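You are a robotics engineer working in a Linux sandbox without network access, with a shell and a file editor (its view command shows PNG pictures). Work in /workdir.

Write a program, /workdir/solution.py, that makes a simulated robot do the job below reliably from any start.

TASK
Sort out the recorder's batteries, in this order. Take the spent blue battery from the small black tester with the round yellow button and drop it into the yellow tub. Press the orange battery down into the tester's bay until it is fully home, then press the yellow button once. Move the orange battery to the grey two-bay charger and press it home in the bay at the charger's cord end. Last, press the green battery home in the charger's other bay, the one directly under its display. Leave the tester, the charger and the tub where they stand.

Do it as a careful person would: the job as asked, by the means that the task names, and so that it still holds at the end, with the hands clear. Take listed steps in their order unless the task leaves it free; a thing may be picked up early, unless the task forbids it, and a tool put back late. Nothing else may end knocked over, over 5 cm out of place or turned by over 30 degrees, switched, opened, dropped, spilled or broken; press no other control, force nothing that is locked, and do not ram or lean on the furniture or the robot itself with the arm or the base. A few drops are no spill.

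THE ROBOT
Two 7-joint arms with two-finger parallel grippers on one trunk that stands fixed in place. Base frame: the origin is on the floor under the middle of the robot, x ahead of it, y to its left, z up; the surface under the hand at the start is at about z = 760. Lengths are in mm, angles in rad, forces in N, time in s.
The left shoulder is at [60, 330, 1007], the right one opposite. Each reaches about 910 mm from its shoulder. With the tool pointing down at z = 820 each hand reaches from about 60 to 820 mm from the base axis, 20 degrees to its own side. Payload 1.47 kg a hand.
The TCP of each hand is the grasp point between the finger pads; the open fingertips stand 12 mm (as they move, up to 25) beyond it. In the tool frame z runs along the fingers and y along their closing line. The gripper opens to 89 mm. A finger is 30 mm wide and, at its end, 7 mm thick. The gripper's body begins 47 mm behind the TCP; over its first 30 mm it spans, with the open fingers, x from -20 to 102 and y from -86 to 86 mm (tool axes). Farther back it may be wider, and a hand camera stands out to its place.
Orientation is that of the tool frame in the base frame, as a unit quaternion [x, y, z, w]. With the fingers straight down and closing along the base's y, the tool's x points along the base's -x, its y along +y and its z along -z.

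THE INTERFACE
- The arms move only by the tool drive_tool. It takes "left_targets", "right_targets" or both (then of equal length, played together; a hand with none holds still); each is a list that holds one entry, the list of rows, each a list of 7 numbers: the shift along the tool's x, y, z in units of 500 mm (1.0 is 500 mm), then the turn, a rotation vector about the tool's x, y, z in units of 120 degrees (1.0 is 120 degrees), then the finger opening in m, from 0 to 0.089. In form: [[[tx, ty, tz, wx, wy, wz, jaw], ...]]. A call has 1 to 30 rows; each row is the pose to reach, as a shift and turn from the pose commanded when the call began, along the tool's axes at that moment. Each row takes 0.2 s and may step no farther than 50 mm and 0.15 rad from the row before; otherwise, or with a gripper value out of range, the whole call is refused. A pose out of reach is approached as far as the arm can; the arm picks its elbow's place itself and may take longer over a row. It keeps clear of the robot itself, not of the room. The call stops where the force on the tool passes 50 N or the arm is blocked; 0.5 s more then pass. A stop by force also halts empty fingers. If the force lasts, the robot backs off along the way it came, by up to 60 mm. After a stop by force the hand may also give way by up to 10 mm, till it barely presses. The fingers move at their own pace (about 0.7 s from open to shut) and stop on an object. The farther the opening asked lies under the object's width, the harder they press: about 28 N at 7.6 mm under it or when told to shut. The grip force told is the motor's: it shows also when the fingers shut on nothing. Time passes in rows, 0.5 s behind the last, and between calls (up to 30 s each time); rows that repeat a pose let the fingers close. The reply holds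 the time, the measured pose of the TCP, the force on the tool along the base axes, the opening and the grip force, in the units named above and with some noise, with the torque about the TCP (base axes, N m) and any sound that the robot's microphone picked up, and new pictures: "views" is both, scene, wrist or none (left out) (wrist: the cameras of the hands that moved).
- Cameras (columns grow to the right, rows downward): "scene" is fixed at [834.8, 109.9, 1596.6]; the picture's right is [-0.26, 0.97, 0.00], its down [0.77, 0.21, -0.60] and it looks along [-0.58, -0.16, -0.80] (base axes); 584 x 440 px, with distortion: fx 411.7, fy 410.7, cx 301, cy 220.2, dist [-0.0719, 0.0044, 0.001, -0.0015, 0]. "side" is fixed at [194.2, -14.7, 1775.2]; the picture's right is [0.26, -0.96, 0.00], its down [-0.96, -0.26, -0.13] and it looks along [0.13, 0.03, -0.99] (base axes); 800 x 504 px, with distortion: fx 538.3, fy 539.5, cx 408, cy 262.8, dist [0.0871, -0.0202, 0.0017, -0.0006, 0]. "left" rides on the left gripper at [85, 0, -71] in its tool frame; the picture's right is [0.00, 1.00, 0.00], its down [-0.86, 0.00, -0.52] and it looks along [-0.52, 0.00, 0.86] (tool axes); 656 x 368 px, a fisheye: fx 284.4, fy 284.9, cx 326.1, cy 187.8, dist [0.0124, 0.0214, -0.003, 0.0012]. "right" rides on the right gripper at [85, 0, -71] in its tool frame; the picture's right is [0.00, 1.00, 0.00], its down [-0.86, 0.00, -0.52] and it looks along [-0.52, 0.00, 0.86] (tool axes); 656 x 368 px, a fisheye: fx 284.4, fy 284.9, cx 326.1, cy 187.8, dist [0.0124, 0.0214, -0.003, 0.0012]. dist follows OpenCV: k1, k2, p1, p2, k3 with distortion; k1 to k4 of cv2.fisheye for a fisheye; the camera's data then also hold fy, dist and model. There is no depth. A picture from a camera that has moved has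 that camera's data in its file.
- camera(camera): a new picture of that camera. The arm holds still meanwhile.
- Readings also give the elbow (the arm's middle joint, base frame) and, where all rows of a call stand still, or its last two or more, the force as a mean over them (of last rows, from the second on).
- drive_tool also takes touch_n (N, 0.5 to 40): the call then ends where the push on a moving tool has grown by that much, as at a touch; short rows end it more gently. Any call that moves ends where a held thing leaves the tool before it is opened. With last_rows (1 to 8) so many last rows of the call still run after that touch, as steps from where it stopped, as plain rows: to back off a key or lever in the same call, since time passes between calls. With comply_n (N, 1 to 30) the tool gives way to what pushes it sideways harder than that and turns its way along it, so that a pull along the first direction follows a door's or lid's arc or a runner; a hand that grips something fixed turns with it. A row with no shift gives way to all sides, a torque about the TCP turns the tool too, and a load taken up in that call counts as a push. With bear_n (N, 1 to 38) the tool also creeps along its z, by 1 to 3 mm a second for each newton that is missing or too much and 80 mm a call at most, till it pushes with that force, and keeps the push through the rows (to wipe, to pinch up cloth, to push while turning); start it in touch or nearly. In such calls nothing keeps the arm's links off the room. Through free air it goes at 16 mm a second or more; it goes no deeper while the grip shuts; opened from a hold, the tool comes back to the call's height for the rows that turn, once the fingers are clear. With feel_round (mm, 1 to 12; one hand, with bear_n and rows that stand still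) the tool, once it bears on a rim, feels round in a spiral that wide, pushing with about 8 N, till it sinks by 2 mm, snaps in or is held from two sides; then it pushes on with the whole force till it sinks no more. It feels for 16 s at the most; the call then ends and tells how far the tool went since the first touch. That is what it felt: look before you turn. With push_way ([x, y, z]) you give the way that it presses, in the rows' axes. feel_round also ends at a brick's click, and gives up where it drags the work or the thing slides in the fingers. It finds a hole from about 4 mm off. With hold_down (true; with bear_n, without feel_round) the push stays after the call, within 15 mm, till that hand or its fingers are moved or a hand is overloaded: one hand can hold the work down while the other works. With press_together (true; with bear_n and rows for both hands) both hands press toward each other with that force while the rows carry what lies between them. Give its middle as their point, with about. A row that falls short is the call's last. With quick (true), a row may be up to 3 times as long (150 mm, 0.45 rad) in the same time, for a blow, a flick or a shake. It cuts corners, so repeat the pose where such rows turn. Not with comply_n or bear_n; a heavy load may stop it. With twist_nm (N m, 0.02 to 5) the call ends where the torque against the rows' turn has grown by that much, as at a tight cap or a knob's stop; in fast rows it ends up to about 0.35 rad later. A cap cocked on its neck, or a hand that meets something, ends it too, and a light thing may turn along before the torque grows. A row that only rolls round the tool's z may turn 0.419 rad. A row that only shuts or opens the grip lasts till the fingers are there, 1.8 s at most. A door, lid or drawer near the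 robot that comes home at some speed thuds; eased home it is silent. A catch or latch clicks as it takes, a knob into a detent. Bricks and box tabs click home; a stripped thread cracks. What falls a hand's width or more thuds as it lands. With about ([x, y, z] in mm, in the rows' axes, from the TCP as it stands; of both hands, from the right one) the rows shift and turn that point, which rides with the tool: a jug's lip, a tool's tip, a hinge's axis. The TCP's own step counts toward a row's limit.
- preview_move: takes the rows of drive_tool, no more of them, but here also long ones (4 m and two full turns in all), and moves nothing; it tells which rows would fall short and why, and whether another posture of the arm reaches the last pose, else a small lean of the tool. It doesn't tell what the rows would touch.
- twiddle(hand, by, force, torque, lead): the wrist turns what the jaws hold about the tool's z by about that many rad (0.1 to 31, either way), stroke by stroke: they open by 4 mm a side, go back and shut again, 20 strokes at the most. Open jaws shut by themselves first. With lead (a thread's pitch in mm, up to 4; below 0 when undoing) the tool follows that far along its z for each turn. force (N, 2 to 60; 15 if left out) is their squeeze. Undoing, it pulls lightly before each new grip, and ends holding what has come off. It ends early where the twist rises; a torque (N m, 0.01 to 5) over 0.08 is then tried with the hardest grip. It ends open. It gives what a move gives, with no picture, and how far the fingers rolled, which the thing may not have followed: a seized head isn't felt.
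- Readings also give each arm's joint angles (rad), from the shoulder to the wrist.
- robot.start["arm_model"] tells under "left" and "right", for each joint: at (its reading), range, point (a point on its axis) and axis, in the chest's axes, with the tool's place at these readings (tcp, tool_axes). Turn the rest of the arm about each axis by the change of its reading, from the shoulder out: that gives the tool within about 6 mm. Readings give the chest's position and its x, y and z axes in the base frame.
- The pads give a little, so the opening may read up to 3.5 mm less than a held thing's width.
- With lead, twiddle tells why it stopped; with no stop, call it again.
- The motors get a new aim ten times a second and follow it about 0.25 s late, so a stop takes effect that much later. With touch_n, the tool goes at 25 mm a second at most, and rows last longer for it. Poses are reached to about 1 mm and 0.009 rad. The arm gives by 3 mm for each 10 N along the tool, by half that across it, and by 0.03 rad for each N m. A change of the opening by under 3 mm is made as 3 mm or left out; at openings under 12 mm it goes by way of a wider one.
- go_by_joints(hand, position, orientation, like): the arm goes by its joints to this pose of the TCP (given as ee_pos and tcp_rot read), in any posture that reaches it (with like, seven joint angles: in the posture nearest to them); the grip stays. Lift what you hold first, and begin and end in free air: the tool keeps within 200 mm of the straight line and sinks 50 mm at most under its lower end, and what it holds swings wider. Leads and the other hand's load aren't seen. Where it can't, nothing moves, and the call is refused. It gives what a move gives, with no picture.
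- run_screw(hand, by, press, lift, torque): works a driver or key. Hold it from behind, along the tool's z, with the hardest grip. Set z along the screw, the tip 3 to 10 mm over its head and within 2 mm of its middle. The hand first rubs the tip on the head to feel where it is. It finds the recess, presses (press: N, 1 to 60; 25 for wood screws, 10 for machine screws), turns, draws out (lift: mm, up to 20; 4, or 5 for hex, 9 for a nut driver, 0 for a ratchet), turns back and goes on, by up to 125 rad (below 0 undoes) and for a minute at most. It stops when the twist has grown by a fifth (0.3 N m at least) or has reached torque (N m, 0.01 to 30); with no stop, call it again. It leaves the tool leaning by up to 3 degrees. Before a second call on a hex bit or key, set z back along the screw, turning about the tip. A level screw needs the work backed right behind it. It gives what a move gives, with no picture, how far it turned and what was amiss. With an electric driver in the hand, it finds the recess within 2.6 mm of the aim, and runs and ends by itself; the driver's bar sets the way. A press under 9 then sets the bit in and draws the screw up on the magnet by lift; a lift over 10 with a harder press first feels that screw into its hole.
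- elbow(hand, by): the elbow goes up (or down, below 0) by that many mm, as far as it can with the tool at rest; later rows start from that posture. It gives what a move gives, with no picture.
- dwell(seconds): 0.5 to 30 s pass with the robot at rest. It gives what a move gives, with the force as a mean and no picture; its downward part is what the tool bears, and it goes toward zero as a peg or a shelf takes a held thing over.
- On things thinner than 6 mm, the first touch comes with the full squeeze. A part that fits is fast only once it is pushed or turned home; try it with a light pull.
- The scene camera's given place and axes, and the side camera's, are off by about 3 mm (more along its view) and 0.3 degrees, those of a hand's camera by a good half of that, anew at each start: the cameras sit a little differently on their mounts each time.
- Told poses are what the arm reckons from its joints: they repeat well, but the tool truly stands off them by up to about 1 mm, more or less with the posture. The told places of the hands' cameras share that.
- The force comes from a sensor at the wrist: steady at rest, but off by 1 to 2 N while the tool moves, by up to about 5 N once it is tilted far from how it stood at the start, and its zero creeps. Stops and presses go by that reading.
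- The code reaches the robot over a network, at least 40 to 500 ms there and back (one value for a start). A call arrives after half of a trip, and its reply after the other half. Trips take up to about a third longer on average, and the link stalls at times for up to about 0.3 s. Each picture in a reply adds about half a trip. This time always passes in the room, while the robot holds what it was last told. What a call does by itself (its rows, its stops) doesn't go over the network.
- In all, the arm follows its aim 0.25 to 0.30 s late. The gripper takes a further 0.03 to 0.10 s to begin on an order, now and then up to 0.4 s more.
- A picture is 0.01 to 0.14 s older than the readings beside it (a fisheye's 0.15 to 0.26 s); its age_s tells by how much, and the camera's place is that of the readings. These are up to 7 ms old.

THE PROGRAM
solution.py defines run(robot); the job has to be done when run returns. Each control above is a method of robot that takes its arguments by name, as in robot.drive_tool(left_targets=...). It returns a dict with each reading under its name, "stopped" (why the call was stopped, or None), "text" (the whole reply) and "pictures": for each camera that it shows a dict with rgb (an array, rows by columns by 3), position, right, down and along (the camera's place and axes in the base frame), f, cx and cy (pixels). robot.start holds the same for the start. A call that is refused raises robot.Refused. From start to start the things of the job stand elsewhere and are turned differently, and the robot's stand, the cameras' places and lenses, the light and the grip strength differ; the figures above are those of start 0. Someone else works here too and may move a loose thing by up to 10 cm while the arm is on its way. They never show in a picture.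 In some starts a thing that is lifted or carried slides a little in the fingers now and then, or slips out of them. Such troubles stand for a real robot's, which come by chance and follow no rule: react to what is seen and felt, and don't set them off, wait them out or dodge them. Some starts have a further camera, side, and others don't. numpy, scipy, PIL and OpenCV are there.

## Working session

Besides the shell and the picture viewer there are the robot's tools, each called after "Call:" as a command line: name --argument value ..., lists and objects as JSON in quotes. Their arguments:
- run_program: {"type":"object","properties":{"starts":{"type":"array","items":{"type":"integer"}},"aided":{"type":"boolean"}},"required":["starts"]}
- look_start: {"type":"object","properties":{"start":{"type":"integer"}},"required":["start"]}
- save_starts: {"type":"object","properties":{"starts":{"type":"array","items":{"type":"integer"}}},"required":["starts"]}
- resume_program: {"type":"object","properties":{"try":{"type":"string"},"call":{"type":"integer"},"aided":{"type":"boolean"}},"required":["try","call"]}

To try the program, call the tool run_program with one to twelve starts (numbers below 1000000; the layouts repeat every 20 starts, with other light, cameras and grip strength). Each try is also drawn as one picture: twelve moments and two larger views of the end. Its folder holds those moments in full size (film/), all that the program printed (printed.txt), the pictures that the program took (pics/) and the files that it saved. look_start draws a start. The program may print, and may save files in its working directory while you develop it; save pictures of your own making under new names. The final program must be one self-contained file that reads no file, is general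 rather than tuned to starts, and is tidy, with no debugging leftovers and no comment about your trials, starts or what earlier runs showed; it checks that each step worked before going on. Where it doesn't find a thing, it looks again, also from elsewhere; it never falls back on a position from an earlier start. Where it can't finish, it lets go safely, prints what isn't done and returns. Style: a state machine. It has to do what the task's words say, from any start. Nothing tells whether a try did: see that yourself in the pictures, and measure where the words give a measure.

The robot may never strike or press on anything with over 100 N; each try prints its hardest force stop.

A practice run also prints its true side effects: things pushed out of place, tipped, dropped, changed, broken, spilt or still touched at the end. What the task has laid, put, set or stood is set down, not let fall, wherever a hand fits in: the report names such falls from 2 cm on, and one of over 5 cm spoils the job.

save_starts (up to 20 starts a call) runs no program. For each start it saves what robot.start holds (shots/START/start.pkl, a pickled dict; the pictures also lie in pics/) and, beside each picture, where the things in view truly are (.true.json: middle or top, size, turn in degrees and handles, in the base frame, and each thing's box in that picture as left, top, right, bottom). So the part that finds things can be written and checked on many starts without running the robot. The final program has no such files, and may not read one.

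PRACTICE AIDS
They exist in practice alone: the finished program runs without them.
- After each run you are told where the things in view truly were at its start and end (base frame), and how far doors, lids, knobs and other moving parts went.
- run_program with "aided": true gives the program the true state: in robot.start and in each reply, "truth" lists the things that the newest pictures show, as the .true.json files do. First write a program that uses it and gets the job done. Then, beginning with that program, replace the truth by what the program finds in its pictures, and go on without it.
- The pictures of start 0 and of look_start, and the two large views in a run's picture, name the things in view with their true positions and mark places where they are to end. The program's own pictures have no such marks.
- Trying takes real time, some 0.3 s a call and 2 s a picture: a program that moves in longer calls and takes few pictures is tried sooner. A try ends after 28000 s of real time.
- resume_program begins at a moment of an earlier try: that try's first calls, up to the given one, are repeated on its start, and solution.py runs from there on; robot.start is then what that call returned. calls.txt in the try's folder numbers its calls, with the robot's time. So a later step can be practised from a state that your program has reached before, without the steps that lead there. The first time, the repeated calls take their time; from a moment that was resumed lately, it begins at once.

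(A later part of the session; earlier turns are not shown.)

View /workdir/v/scene0.png

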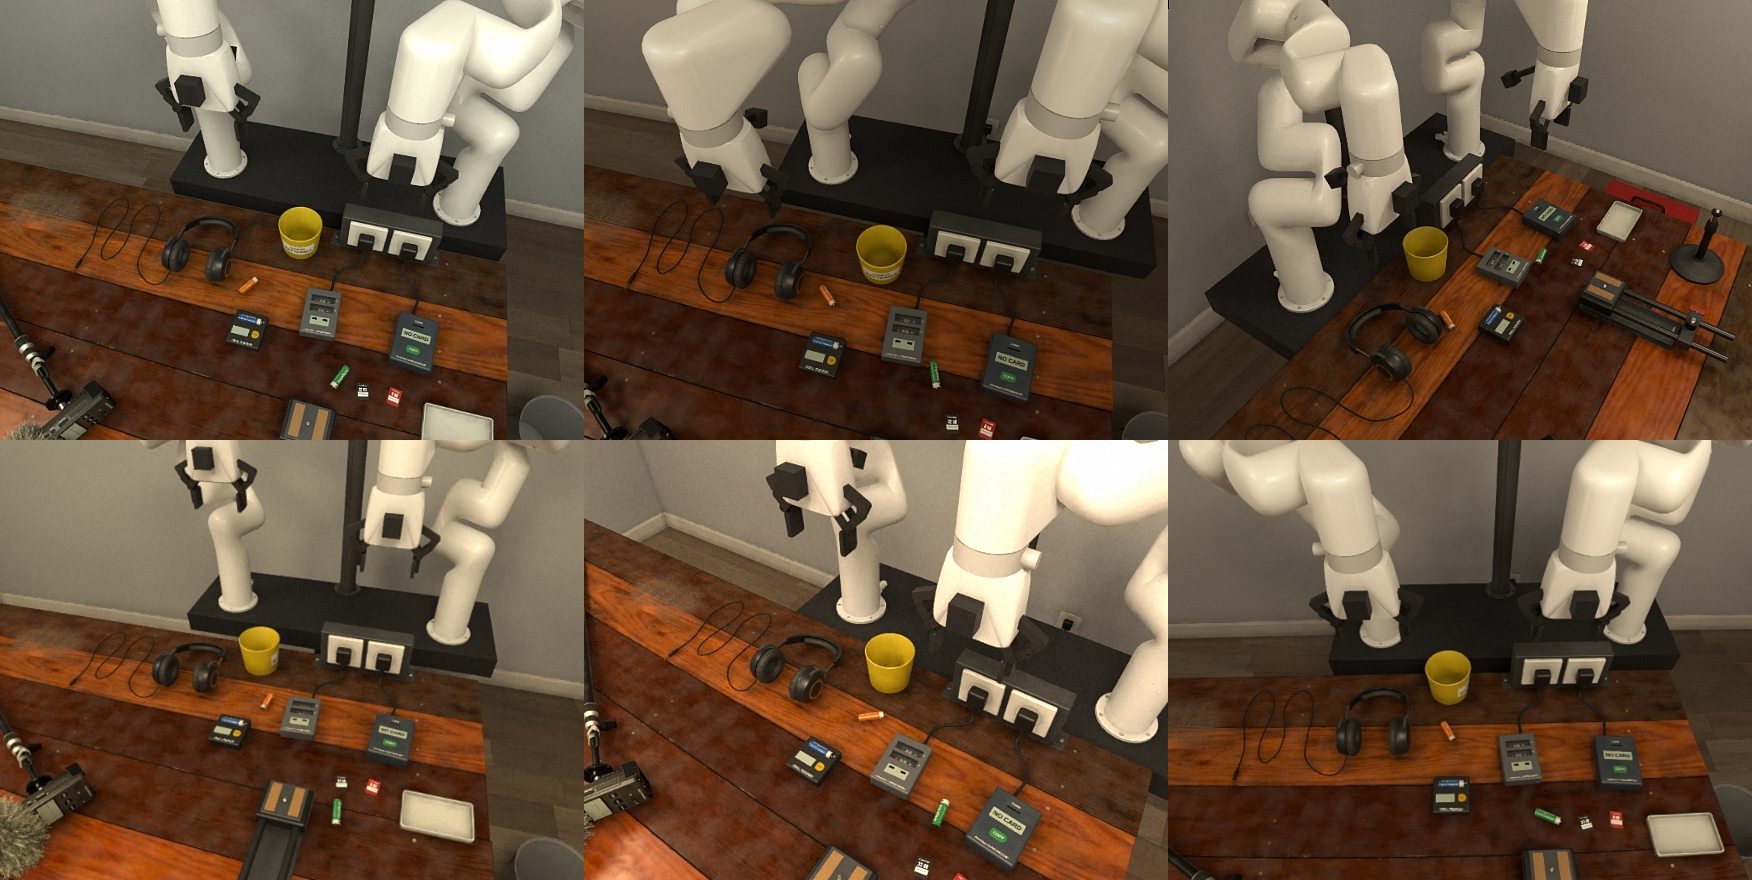

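View /workdir/v/scene6.png

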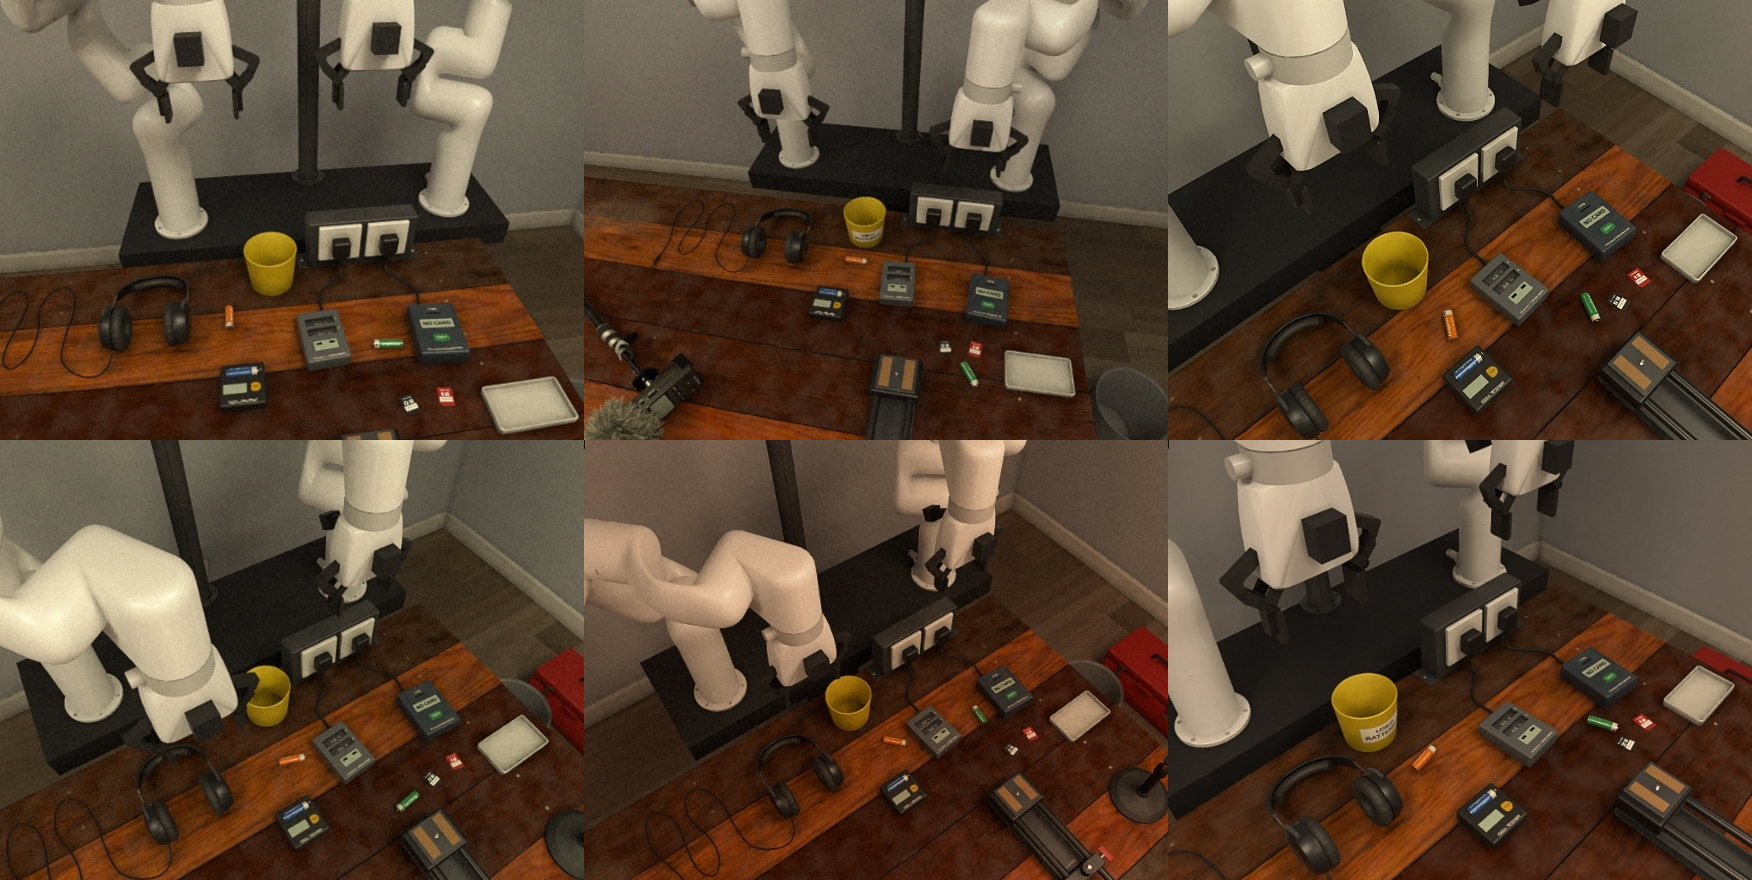

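View /workdir/v/scene12.png

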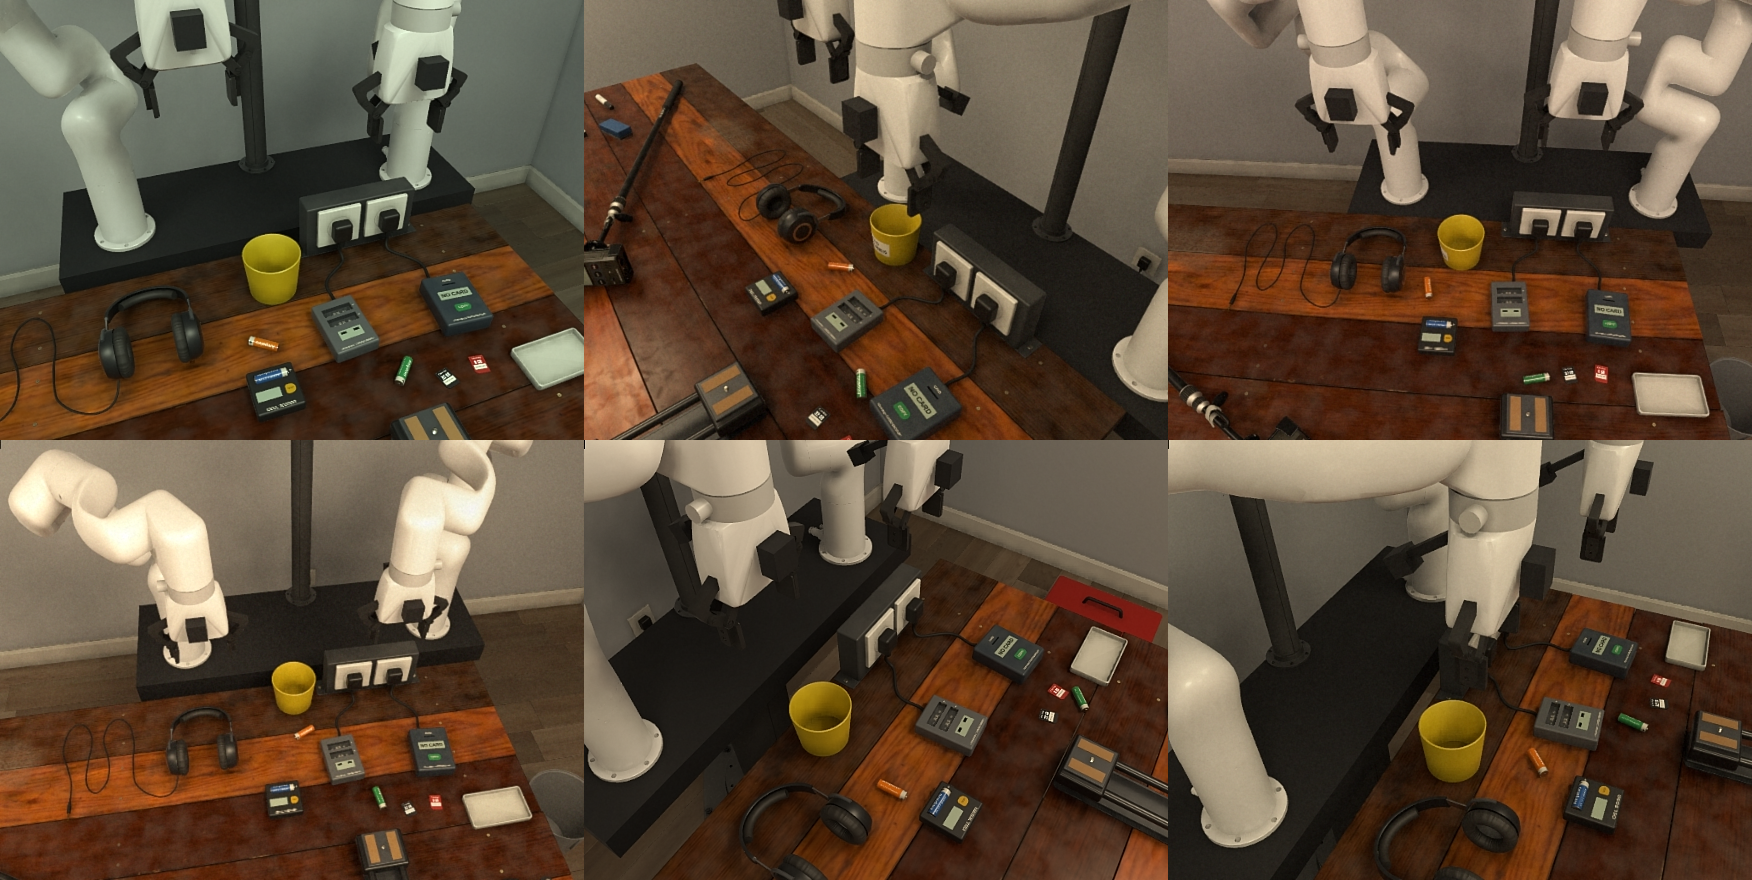

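```bash
cd /workdir; mkdir -p dev; cat > dev/lib0.py <<'E'
import numpy as np, cv2, pickle
from scipy.spatial.transform import Rotation as Rot

def down(yaw_deg, lean_deg=0.0):
    """tool pointing down, turned by yaw about the vertical from the start orientation"""
    base = np.diag([-1.0, 1.0, -1.0])
    return Rot.from_euler('z', yaw_deg, degrees=True).as_matrix() @ base @ Rot.from_euler('y', lean_deg, degrees=True).as_matrix()

class Arm:
    def __init__(s, robot, side):
        s.r = robot; s.side = side; s.take(robot.start); s.jaw = s.width; s.sync()
    def take(s, rep):
        s.rep = rep
        s.pos = np.array(rep[s.side+'_ee_pos'], float)
        s.rot = Rot.from_quat(rep[s.side+'_tcp_rot']).as_matrix()
        s.force = np.array(rep[s.side+'_force'], float)
        s.width = rep[s.side+'_width']; s.grip = rep[s.side+'_grasp_force']
    def sync(s):
        s.cp = s.pos.copy(); s.cr = s.rot.copy()
    def row(s, p, R, jaw):
        d = s.cr.T @ (p - s.cp) / 500
        w = Rot.from_matrix(s.cr.T @ R).as_rotvec() / np.radians(120)
        return [*map(float, d), *map(float, w), float(np.clip(jaw/1000, 0, 0.089))]
    def go(s, p=None, R=None, jaw=None, step=40, turn=0.14, hold=0, tag='', **kw):
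        p = s.cp.copy() if p is None else np.array(p, float); R = s.cr.copy() if R is None else R
        if jaw is not None: s.jaw = jaw
        rv = Rot.from_matrix(s.cr.T @ R).as_rotvec()
        n = int(max(1, np.ceil(np.linalg.norm(p - s.cp)/step), np.ceil(np.linalg.norm(rv)/turn)))
        poses = [(s.cp + (p - s.cp)*k/n, s.cr @ Rot.from_rotvec(rv*k/n).as_matrix()) for k in range(1, n+1)] + [(p, R)]*hold
        while poses:
            ch, poses = poses[:20], poses[20:]
            if len(poses) <= 4: ch, poses = ch + poses, []
            rep = s.r.drive_tool(**{s.side+'_targets': [[s.row(a, b, s.jaw) for a, b in ch]]}, **kw)
            s.take(rep)
            if rep['stopped']:
                s.sync(); break
            s.cp, s.cr = ch[-1][0].copy(), ch[-1][1].copy()
        print(f"[{rep['clock']:.1f}] {tag} {s.side} cmd {np.round(p,1)} at {s.pos} F {s.force} T {rep[s.side+'_wrist_torque']} w {s.width} g {s.grip} q {rep[s.side+'_joint angles']} stop {rep['stopped']}", [l for l in rep['text'].split('\n') if not l.startswith(('left_','right_','chest','clock'))])
        return rep
    def pic(s, cam=None):
        cam = cam or s.side
        return s.r.camera(camera=cam)['pictures'][cam]
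def truth(rep, name):
    return [t for t in rep['truth'] if t['name'] == name]
E
cat > dev/e1.py <<'E'
def run(robot):
    print(type(robot.start['truth']), robot.start['truth'])
    R = Arm(robot, 'right'); L = Arm(robot, 'left')
    tb = np.array(truth(robot.start, 'tester bay')[0]['top'])
    cb = np.array(truth(robot.start, 'front charger bay')[0]['top'])
    L.go([330, 330, 1100])
    for tgt in (tb + [15,0,0], cb):
        R.go([tgt[0], tgt[1], 950], down(0)); R.pic()
        R.go([tgt[0]+50, tgt[1], 860], down(0, 30)); R.pic()
        R.go([tgt[0]+20, tgt[1], 815], down(0, 10)); R.pic()
        R.go([tgt[0], tgt[1], 860], down(0))
        R.go([tgt[0], tgt[1], 860], down(90)); R.pic()
        R.go([tgt[0], tgt[1], 815], down(90)); R.pic()
        R.go([tgt[0], tgt[1], 860], down(90))
        R.go([tgt[0], tgt[1], 860], down(0))
        R.go([tgt[0], tgt[1], 860], down(-90)); R.pic()
        R.go([tgt[0], tgt[1], 815], down(-90)); R.pic()
        R.go([tgt[0], tgt[1], 950], down(0))
    print(R.rep['text'])
    print(R.rep.keys())
E
cat dev/lib0.py dev/e1.py > solution.py
```

```text
(no output)
```

Call:
run_program --starts '[0]' --aided true

```text
start 0: the program ran to its end; ended at 59 s after 37 calls; force stops 0; side effects: none; picture: runs/002_start0/film.png
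truly, at the start (base frame, mm): alkaline battery middle [519.0, -90.0, 779.0], turned 90.0 degrees; used battery tub middle [295.0, -41.0, 803.0], turned 96.0 degrees; rechargeable battery middle [438.0, -125.0, 767.0], turned 150.0 degrees; tester bay top [519.0, -90.0, 771.0], turned 90.0 degrees; test key middle [549.0, -69.0, 781.0], slid to -0.0 (shut 0.0, open 1.0); rear charger bay top [437.0, 48.0, 777.0], turned 94.0 degrees; rechargeable battery middle [585.0, 117.0, 767.0], turned -24.0 degrees; front charger bay top [459.0, 50.0, 777.0], turned 94.0 degrees; battery charger plug middle [287.0, 112.0, 828.0], turned 90.0 degrees; card backup drive plug middle [287.0, 208.0, 828.0], turned 90.0 degrees; battery charger cord middle [344.0, 81.0, 768.0]; card backup drive cord middle [350.0, 232.0, 768.0]; battery charger middle [465.0, 50.0, 773.0], turned 94.0 degrees; copy key middle [504.0, 248.0, 792.0], slid to -0.0 (shut 0.0, open 1.0); card backup drive middle [480.0, 250.0, 776.0], turned 85.0 degrees; headphones middle [371.0, -250.0, 800.0], turned 90.0 degrees
truly, at the end (base frame, mm): alkaline battery middle [519.0, -90.0, 779.0], turned 90.0 degrees; used battery tub middle [295.0, -41.0, 803.0], turned 96.0 degrees; rechargeable battery middle [438.0, -125.0, 767.0], turned 150.0 degrees; tester bay top [519.0, -90.0, 771.0], turned 90.0 degrees; test key middle [549.0, -69.0, 781.0], slid to -0.0 (shut 0.0, open 1.0); rear charger bay top [437.0, 48.0, 777.0], turned 94.0 degrees; rechargeable battery middle [585.0, 117.0, 767.0], turned -24.0 degrees; front charger bay top [459.0, 50.0, 777.0], turned 94.0 degrees; battery charger middle [465.0, 50.0, 773.0], turned 94.0 degrees; memory card middle [599.0, 167.0, 761.0], turned 102.0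 degrees; copy key middle [504.0, 248.0, 792.0], slid to -0.0 (shut 0.0, open 1.0); battery tester middle [540.0, -90.0, 770.0], turned 90.0 degrees; battery charger cord middle [344.0, 81.0, 768.0]; card backup drive middle [480.0, 250.0, 776.0], turned 85.0 degrees; memory card middle [594.0, 228.0, 761.0], turned 81.0 degrees; battery charger plug middle [287.0, 112.0, 828.0], turned 90.0 degrees
truly, parts that move: test key slides from 0 (shut) to 1 (open) mm: -0 at the start, -0 to -0 on the way, -0 at the end; copy key slides from 0 (shut) to 1 (open) mm: -0 at the start, -0 to -0 on the way, -0 at the end; record key slides from 0 (shut) to 1 (open) mm: -0 at the start, -0 to -0 on the way, -0 at the end
.703, 1.511, -1.571, 1.705, -2.95] stop None ["right joints allow a turn about the tool's z of: [5.934, 0.0]"]
[46.9]  right cmd [459.  50. 860.] at [518.7  67.2 859.1] F [0.2 0.3 0.6] T [-0.06, 0.04, 0.0] w 88.8 g 0.0 q [-0.134, 1.506, 1.761, 1.48, -1.52, 1.766, -2.955] stop None ["right joints allow a turn about the tool's z of: [5.934, 0.0]"]
[50.1]  right cmd [459.  50. 860.] at [519.5  67.8 859.1] F [0.2 0.4 0. ] T [-0.06, 0.03, 0.0] w 88.8 g 0.1 q [-0.134, 1.491, 1.744, 1.477, -1.506, 1.752, -1.379] stop None ["right joints allow a turn about the tool's z of: [4.363, -1.571]"]
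[53.3]  right cmd [459.  50. 860.] at [518.9  67.8 858.6] F [0.4 0.4 0.4] T [-0.08, 0.07, 0.0] w 88.8 g 0.0 q [-0.138, 1.459, 1.71, 1.475, -1.47, 1.723, 0.192] stop None ["right joints allow a turn about the tool's z of: [2.793, -3.142]"]
[54.9]  right cmd [459.  50. 815.] at [519.6  68.  814.1] F [0.1 0.8 0.4] T [-0.13, 0.02, 0.02] w 88.8 g 0.1 q [-0.152, 1.525, 1.665, 1.508, -1.529, 1.67, 0.195] stop None ["right joints allow a turn about the tool's z of: [2.793, -3.142]"]
[58.6]  right cmd [459.  50. 950.] at [519.1  67.7 949.6] F [-0.2  0.4  0.3] T [-0.06, -0.02, 0.01] w 88.8 g 0.1 q [-0.072, 1.356, 1.836, 1.34, -1.414, 1.874, -1.419] stop None ["right joints allow a turn about the tool's z of: [4.538, -1.571]"]
clock: 58.6
left_ee_pos: [330.5, 329.2, 1100.4]
left_tcp_rot: [0.0, 1.0, 0.0, 0.0]
left_force: [-0.2, -0.3, -0.3]
left_wrist_torque: [0.04, -0.03, 0.0]
left_width: 88.8
left_grasp_force: 0.0
left_joint angles: [0.585, -0.763, -0.354, 2.244, -0.243, 1.628, -2.833]
left_elbow: [-69.0, 436.9, 1252.9]
right_ee_pos: [519.1, 67.7, 949.6]
right_tcp_rot: [0.199, 0.98, -0.001, 0.0]
right_force: [-0.2, 0.4, 0.3]
right_wrist_torque: [-0.06, -0.02, 0.01]
right_width: 88.8
right_grasp_force: 0.1
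right_joint angles: [-0.072, 1.356, 1.836, 1.34, -1.414, 1.874, -1.419]
right_elbow: [346.0, -299.9, 1082.9]
right joints allow a turn about the tool's z of: [4.538, -1.571]
chest position: [0.0, -0.0, 1007.1]
chest axes: [[1.0, 0.0, 0.0], [0.0, 1.0, 0.0], [0.0, 0.0, 1.0]]
dict_keys(['stopped', 'text', 'clock', 'left_ee_pos', 'left_tcp_rot', 'left_force', 'left_wrist_torque', 'left_width', 'left_grasp_force', 'left_joint angles', 'left_elbow', 'right_ee_pos', 'right_tcp_rot', 'right_force', 'right_wrist_torque', 'right_width', 'right_grasp_force', 'right_joint angles', 'right_elbow', "right joints allow a turn about the tool's z of", 'chest position', 'chest axes', 'truth', 'pictures'])
```

```bash
cd /workdir; ls runs/002_start0 runs/002_start0/pics; tail -n +2 runs/002_start0/printed.txt | head -24 | cut -c1-420; cat runs/002_start0/calls.txt | head -20
```

```text
runs/002_start0:
calls.txt
film
film.png
pics
printed.txt
solution.py

runs/002_start0/pics:
000_left.json
000_left.png
000_right.json
000_right.png
000_scene.json
000_scene.png
000_side.json
000_side.png
004_right.json
004_right.png
006_right.json
006_right.png
008_right.json
008_right.png
012_right.json
012_right.png
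015_right.json
015_right.png
020_right.json
020_right.png
022_right.json
022_right.png
026_right.json
026_right.png
029_right.json
029_right.png
031_right.json
031_right.png
035_right.json
035_right.png
037_right.json
037_right.png
042_right.json
042_right.png
044_right.json
044_right.png
[2.5]  left cmd [ 330.  330. 1100.] at [ 330.8  329.3 1100.3] F [ 0.   0.  -0.2] T [0.0, 0.0, 0.01] w 88.8 g 0.1 q [0.585, -0.763, -0.356, 2.244, -0.243, 1.627, -2.833] stop None ["left joints allow a turn about the tool's z of: [1.571, -6.283]"]
[5.7]  right cmd [534. -90. 950.] at [534.1 -89.  950.9] F [-0.2  0.2 -0.1] T [-0.04, -0.03, 0.0] w 88.8 g 0.0 q [1.056, 0.269, -0.651, 1.813, 0.18, 1.121, -2.798] stop None ["right joints allow a turn about the tool's z of: [6.283, -0.175]"]
[8.5]  right cmd [584. -90. 860.] at [584.3 -90.1 859.9] F [-0.1  0.3  0.1] T [-0.05, -0.01, -0.03] w 88.8 g 0.2 q [0.555, 1.023, -0.468, 0.85, 0.511, 1.85, -2.936] stop None ["right joints allow a turn about the tool's z of: [6.109, -0.175]"]
[10.4]  right cmd [554. -90. 815.] at [554.  -89.6 815.7] F [0.5 0.5 0.1] T [-0.09, 0.08, 0.0] w 88.8 g 0.0 q [0.922, 0.651, -0.609, 1.681, 0.469, 1.124, -3.005] stop None ["right joints allow a turn about the tool's z of: [6.283, -0.175]"]
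[12.0]  right cmd [534. -90. 860.] at [534.  -89.2 859.3] F [ 0.2  0.4 -0.4] T [-0.07, 0.02, 0.0] w 88.8 g 0.0 q [1.103, 0.41, -0.695, 1.939, 0.333, 0.902, -2.901] stop None ["right joints allow a turn about the tool's z of: [6.283, -0.175]"]
[15.7]  right cmd [534. -90. 860.] at [532.5 -89.6 858.6] F [-0.2  0.1  0.8] T [-0.02, -0.03, 0.0] w 88.8 g 0.1 q [-0.595, 1.581, 1.824, 1.841, -1.513, 1.817, -3.06] stop None ['right hand out of reach, approached as far as the arm can: row 10 (row 10: joint 7 at its end (1 is at the shoulder); short by 2.0 mm and 0.14 rad)', "right joints allow a turn about the tool's z of: [6.109, 0.0]"]
[18.0]  right cmd [534. -90. 815.] at [533.3 -90.4 813.9] F [-0.1  0.3  0.1] T [-0.06, -0.01, 0.0] w 88.8 g 0.1 q [-0.618, 1.639, 1.751, 1.873, -1.583, 1.761, -3.063] stop None ["right joints allow a turn about the tool's z of: [6.109, 0.0]"]
[19.8]  right cmd [534. -90. 860.] at [533.3 -90.8 858.6] F [ 0.2  0.1 -0.1] T [-0.03, 0.02, 0.01] w 88.8 g 0.1 q [-0.597, 1.576, 1.822, 1.84, -1.51, 1.813, -3.063] stop None ["right joints allow a turn about the tool's z of: [6.109, 0.0]"]
[23.0]  right cmd [534. -90. 860.] at [533.3 -90.6 859.4] F [0.2 0.5 0.2] T [-0.07, 0.05, 0.0] w 88.8 g 0.0 q [-0.602, 1.536, 1.794, 1.836, -1.478, 1.78, -1.489] stop None ["right joints allow a turn about the tool's z of: [4.538, -1.571]"]
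[26.2]  right cmd [534. -90. 860.] at [533.3 -90.3 859.4] F [0.  0.  0.5] T [-0.01, 0.0, 0.01] w 88.8 g 0.0 q [-0.609, 1.506, 1.775, 1.836, -1.452, 1.751, 0.077] stop None ["right joints allow a turn about the tool's z of: [2.967, -3.142]"]
[27.8]  right cmd [534. -90. 815.] at [533.3 -90.  814.5] F [0.2 0.1 0.1] T [-0.02, 0.04, 0.01] w 88.8 g 0.1 q [-0.625, 1.562, 1.7, 1.868, -1.522, 1.691, 0.075] stop None ["right joints allow a turn about the tool's z of: [2.967, -3.142]"]
[31.4]  right cmd [534. -90. 950.] at [532.9 -89.4 949.2] F [0.1 0.6 0.3] T [-0.08, 0.0, 0.01] w 88.8 g 0.0 q [-0.541, 1.431, 1.943, 1.717, -1.372, 1.913, -1.504] stop None ["right joints allow a turn about the tool's z of: [5.061, -1.571]"]
[33.8]  right cmd [459.  50. 950.] at [519.7  67.1 948.9] F [-0.2  0.2  0.1] T [-0.04, -0.01, 0.0] w 88.8 g 0.0 q [-0.077, 1.351, 1.827, 1.346, -1.408, 1.866, -1.419] stop None ["right joints allow a turn about the tool's z of: [4.538, -1.571]"]
[36.6]  right cmd [509.  50. 860.] at [565.   48.5 859.4] F [0.1 0.7 0.3] T [-0.13, -0.01, 0.02] w 88.8 g 0.1 q [0.094, 1.525, 1.791, 0.717, -1.19, 1.911, -1.801] stop None ["right joints allow a turn about the tool's z of: [4.887, -1.222]"]
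[38.6]  right cmd [479.  50. 815.] at [536.9  60.  814. ] F [-0.4  0.6  0.1] T [-0.09, -0.04, 0.01] w 88.8 g 0.0 q [-0.134, 1.583, 1.719, 1.344, -1.442, 1.705, -1.508] stop None ["right joints allow a turn about the tool's z of: [4.538, -1.396]"]
[40.4]  right cmd [459.  50. 860.] at [518.9  67.6 859.3] F [0.2 0.6 0.3] T [-0.09, 0.04, 0.0] w 88.8 g 0.0 q [-0.136, 1.487, 1.742, 1.482, -1.504, 1.751, -1.381] stop None ["right joints allow a turn about the tool's z of: [4.363, -1.571]"]
[43.6]  right cmd [459.  50. 860.] at [519.   67.6 859. ] F [ 0.4  0.5 -0.3] T [-0.08, 0.06, 0.0] w 88.8 g 0.1 q [-0.133, 1.501, 1.756, 1.478, -1.517, 1.763, -2.958] stop None ["right joints allow a turn about the tool's z of: [5.934, 0.0]"]
[45.2]  right cmd [459.  50. 815.] at [519.5  67.6 813.9] F [0.  0.4 0. ] T [-0.08, 0.01, 0.01] w 88.8 g 0.1 q [-0.15, 1.564, 1.703, 1.511, -1.571, 1.705, -2.95] stop None ["right joints allow a turn about the tool's z of: [5.934, 0.0]"]
[46.9]  right cmd [459.  50. 860.] at [518.7  67.2 859.1] F [0.2 0.3 0.6] T [-0.06, 0.04, 0.0] w 88.8 g 0.0 q [-0.134, 1.506, 1.761, 1.48, -1.52, 1.766, -2.955] stop None ["right joints allow a turn about the tool's z of: [5.934, 0.0]"]
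[50.1]  right cmd [459.  50. 860.] at [519.5  67.8 859.1] F [0.2 0.4 0. ] T [-0.06, 0.03, 0.0] w 88.8 g 0.1 q [-0.134, 1.491, 1.744, 1.477, -1.506, 1.752, -1.379] stop None ["right joints allow a turn about the tool's z of: [4.363, -1.571]"]
[53.3]  right cmd [459.  50. 860.] at [518.9  67.8 858.6] F [0.4 0.4 0.4] T [-0.08, 0.07, 0.0] w 88.8 g 0.0 q [-0.138, 1.459, 1.71, 1.475, -1.47, 1.723, 0.192] stop None ["right joints allow a turn about the tool's z of: [2.793, -3.142]"]
[54.9]  right cmd [459.  50. 815.] at [519.6  68.  814.1] F [0.1 0.8 0.4] T [-0.13, 0.02, 0.02] w 88.8 g 0.1 q [-0.152, 1.525, 1.665, 1.508, -1.529, 1.67, 0.195] stop None ["right joints allow a turn about the tool's z of: [2.793, -3.142]"]
[58.6]  right cmd [459.  50. 950.] at [519.1  67.7 949.6] F [-0.2  0.4  0.3] T [-0.06, -0.02, 0.01] w 88.8 g 0.1 q [-0.072, 1.356, 1.836, 1.34, -1.414, 1.874, -1.419] stop None ["right joints allow a turn about the tool's z of: [4.538, -1.571]"]
clock: 58.6
1 2.5 s drive_tool
2 5.7 s drive_tool
3 6.0 s camera
4 8.5 s drive_tool
5 8.8 s camera
6 10.4 s drive_tool
7 10.6 s camera
8 12.0 s drive_tool
9 15.7 s drive_tool
10 15.9 s camera
11 18.0 s drive_tool
12 18.3 s camera
13 19.8 s drive_tool
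14 23.0 s drive_tool
15 26.2 s drive_tool
16 26.5 s camera
17 27.8 s drive_tool
18 28.1 s camera
19 31.4 s drive_tool
20 33.8 s drive_tool
```

```bash
cd /workdir; cat > dev/mont.py <<'E'
import sys,cv2,numpy as np
# usage: mont.py out cols scale [crop x0,y0,x1,y1 or -] files...
out,cols,sc,crop=sys.argv[1],int(sys.argv[2]),float(sys.argv[3]),sys.argv[4]
ims=[]
for f in sys.argv[5:]:
    im=cv2.imread(f)
    if crop!='-':
        x0,y0,x1,y1=map(int,crop.split(',')); im=im[y0:y1,x0:x1]
    im=cv2.resize(im,None,fx=sc,fy=sc,interpolation=cv2.INTER_CUBIC)
    cv2.putText(im,f.split('/')[-1][:-4],(3,14),0,0.5,(0,255,255),1)
    ims.append(im)
h=max(i.shape[0] for i in ims); w=max(i.shape[1] for i in ims)
ims=[cv2.copyMakeBorder(i,0,h-i.shape[0],0,w-i.shape[1],0) for i in ims]
while len(ims)%cols: ims.append(ims[0]*0)
cv2.imwrite(out,np.vstack([np.hstack(ims[k:k+cols]) for k in range(0,len(ims),cols)]))
E
P=runs/002_start0/pics; python3 dev/mont.py v/a.png 2 1.3 - $P/006_right.png $P/008_right.png $P/015_right.png $P/022_right.png $P/029_right.png $P/031_right.png
```

```text
(no output)
```

View /workdir/v/a.png

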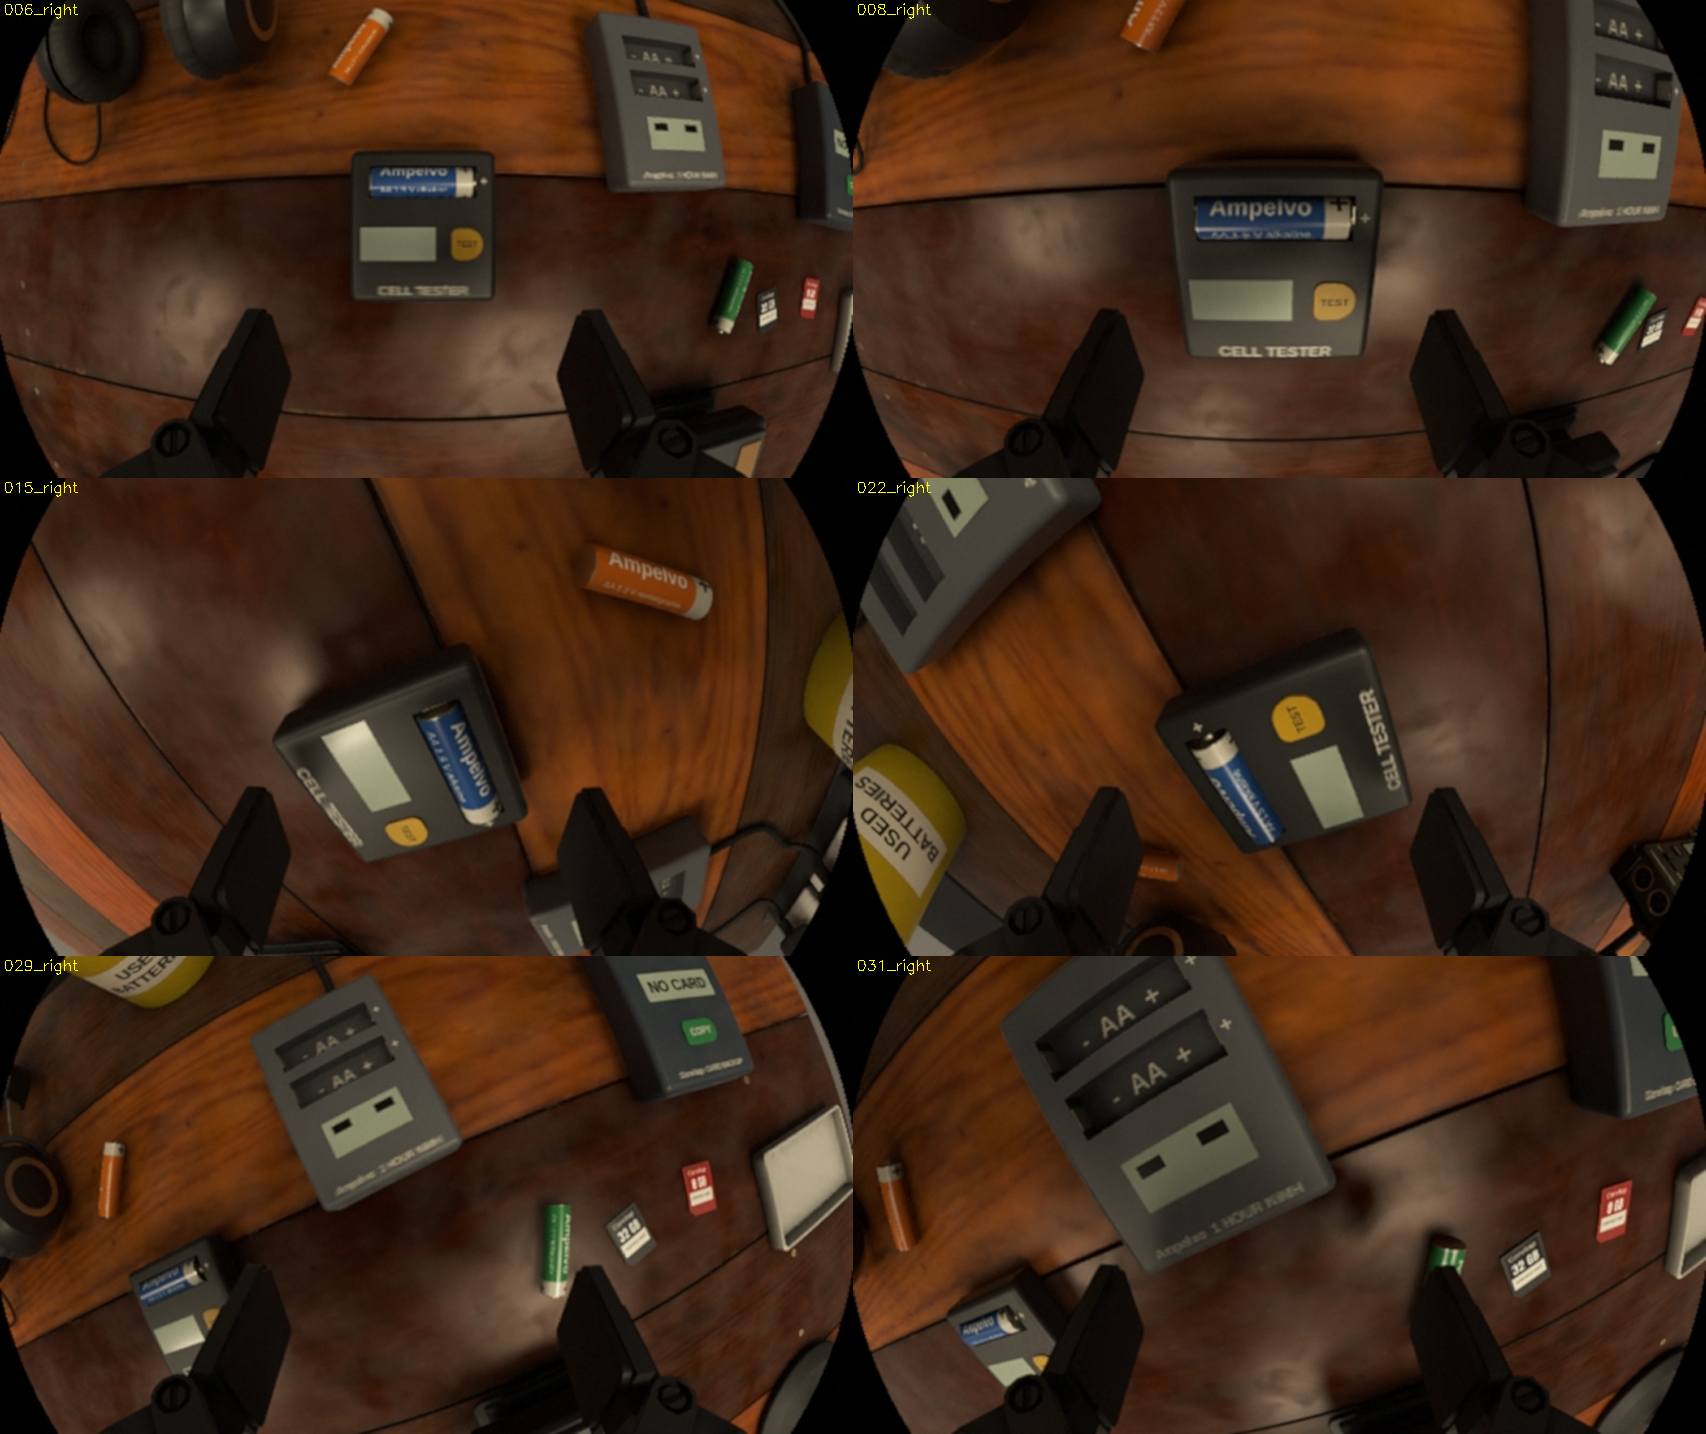

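```bash
cd /workdir; cat > dev/vis0.py <<'E'
import numpy as np, cv2, json
def load(png):
    p=json.load(open(png[:-4]+'.json')); p['rgb']=cv2.imread(png)[:,:,::-1].copy()
    for k in ('position','right','down','along','dist'): p[k]=np.array(p[k],float)
    return p
def project(p,X):
    X=np.asarray(X,float); d=X-p['position']
    x,y,z=d@p['right'],d@p['down'],d@p['along']
    k=p['dist']
    if p['model']=='fisheye':
        r=np.hypot(x,y); t=np.arctan2(r,z); t2=t*t
        s=t*(1+t2*(k[0]+t2*(k[1]+t2*(k[2]+t2*k[3]))))/np.maximum(r,1e-9)
        u,v=x*s,y*s
    else:
        x,y=x/z,y/z; r2=x*x+y*y; g=1+r2*(k[0]+r2*(k[1]+r2*k[4]))
        u=x*g+2*k[2]*x*y+k[3]*(r2+2*x*x); v=y*g+k[2]*(r2+2*y*y)+2*k[3]*x*y
    return np.stack([p['f']*u+p['cx'],p['fy']*v+p['cy']],-1)
def ortho(p,c,yaw,z,half,res):
    # columns along direction yaw, rows along yaw-90
    a=np.radians(yaw); u=np.array([np.cos(a),np.sin(a),0]); v=np.array([np.sin(a),-np.cos(a),0])
    us=np.arange(-half[0],half[0]+1e-6,res); vs=np.arange(-half[1],half[1]+1e-6,res)
    X=np.array([c[0],c[1],z])+us[None,:,None]*u+vs[:,None,None]*v
    m=project(p,X).astype(np.float32)
    return cv2.remap(p['rgb'],m[...,0],m[...,1],cv2.INTER_CUBIC)
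def grid(im,half,res,step=10):
    im=im.copy()
    for a in range(-int(half[0]//step)*step,int(half[0])+1,step):
        for b in range(-int(half[1]//step)*step,int(half[1]//step)*step+1,step):
            cv2.circle(im,(int(round((a+half[0])/res)),int(round((b+half[1])/res))),1,(0,255,255) if (a or b) else (255,0,0),-1)
    return im
E
python3 -c "
import sys; sys.path.insert(0,'dev')
from vis0 import *
P='runs/002_start0/pics/'
ims=[]
for n in ('006','008','022'):
    ims.append(grid(ortho(load(P+n+'_right.png'),(540,-90),90,780,(50,60),0.2),(50,60),0.2))
ims2=[]
for n in ('029','031','044'):
    ims2.append(grid(ortho(load(P+n+'_right.png'),(465,50),94,786,(50,60),0.2),(50,60),0.2))
im=np.vstack([np.hstack(ims),np.hstack(ims2)])
im=(255*(im/255.)**0.7).astype(np.uint8)
cv2.imwrite('v/a.png',im[:,:,::-1])
"
```

```text
(no output)
```

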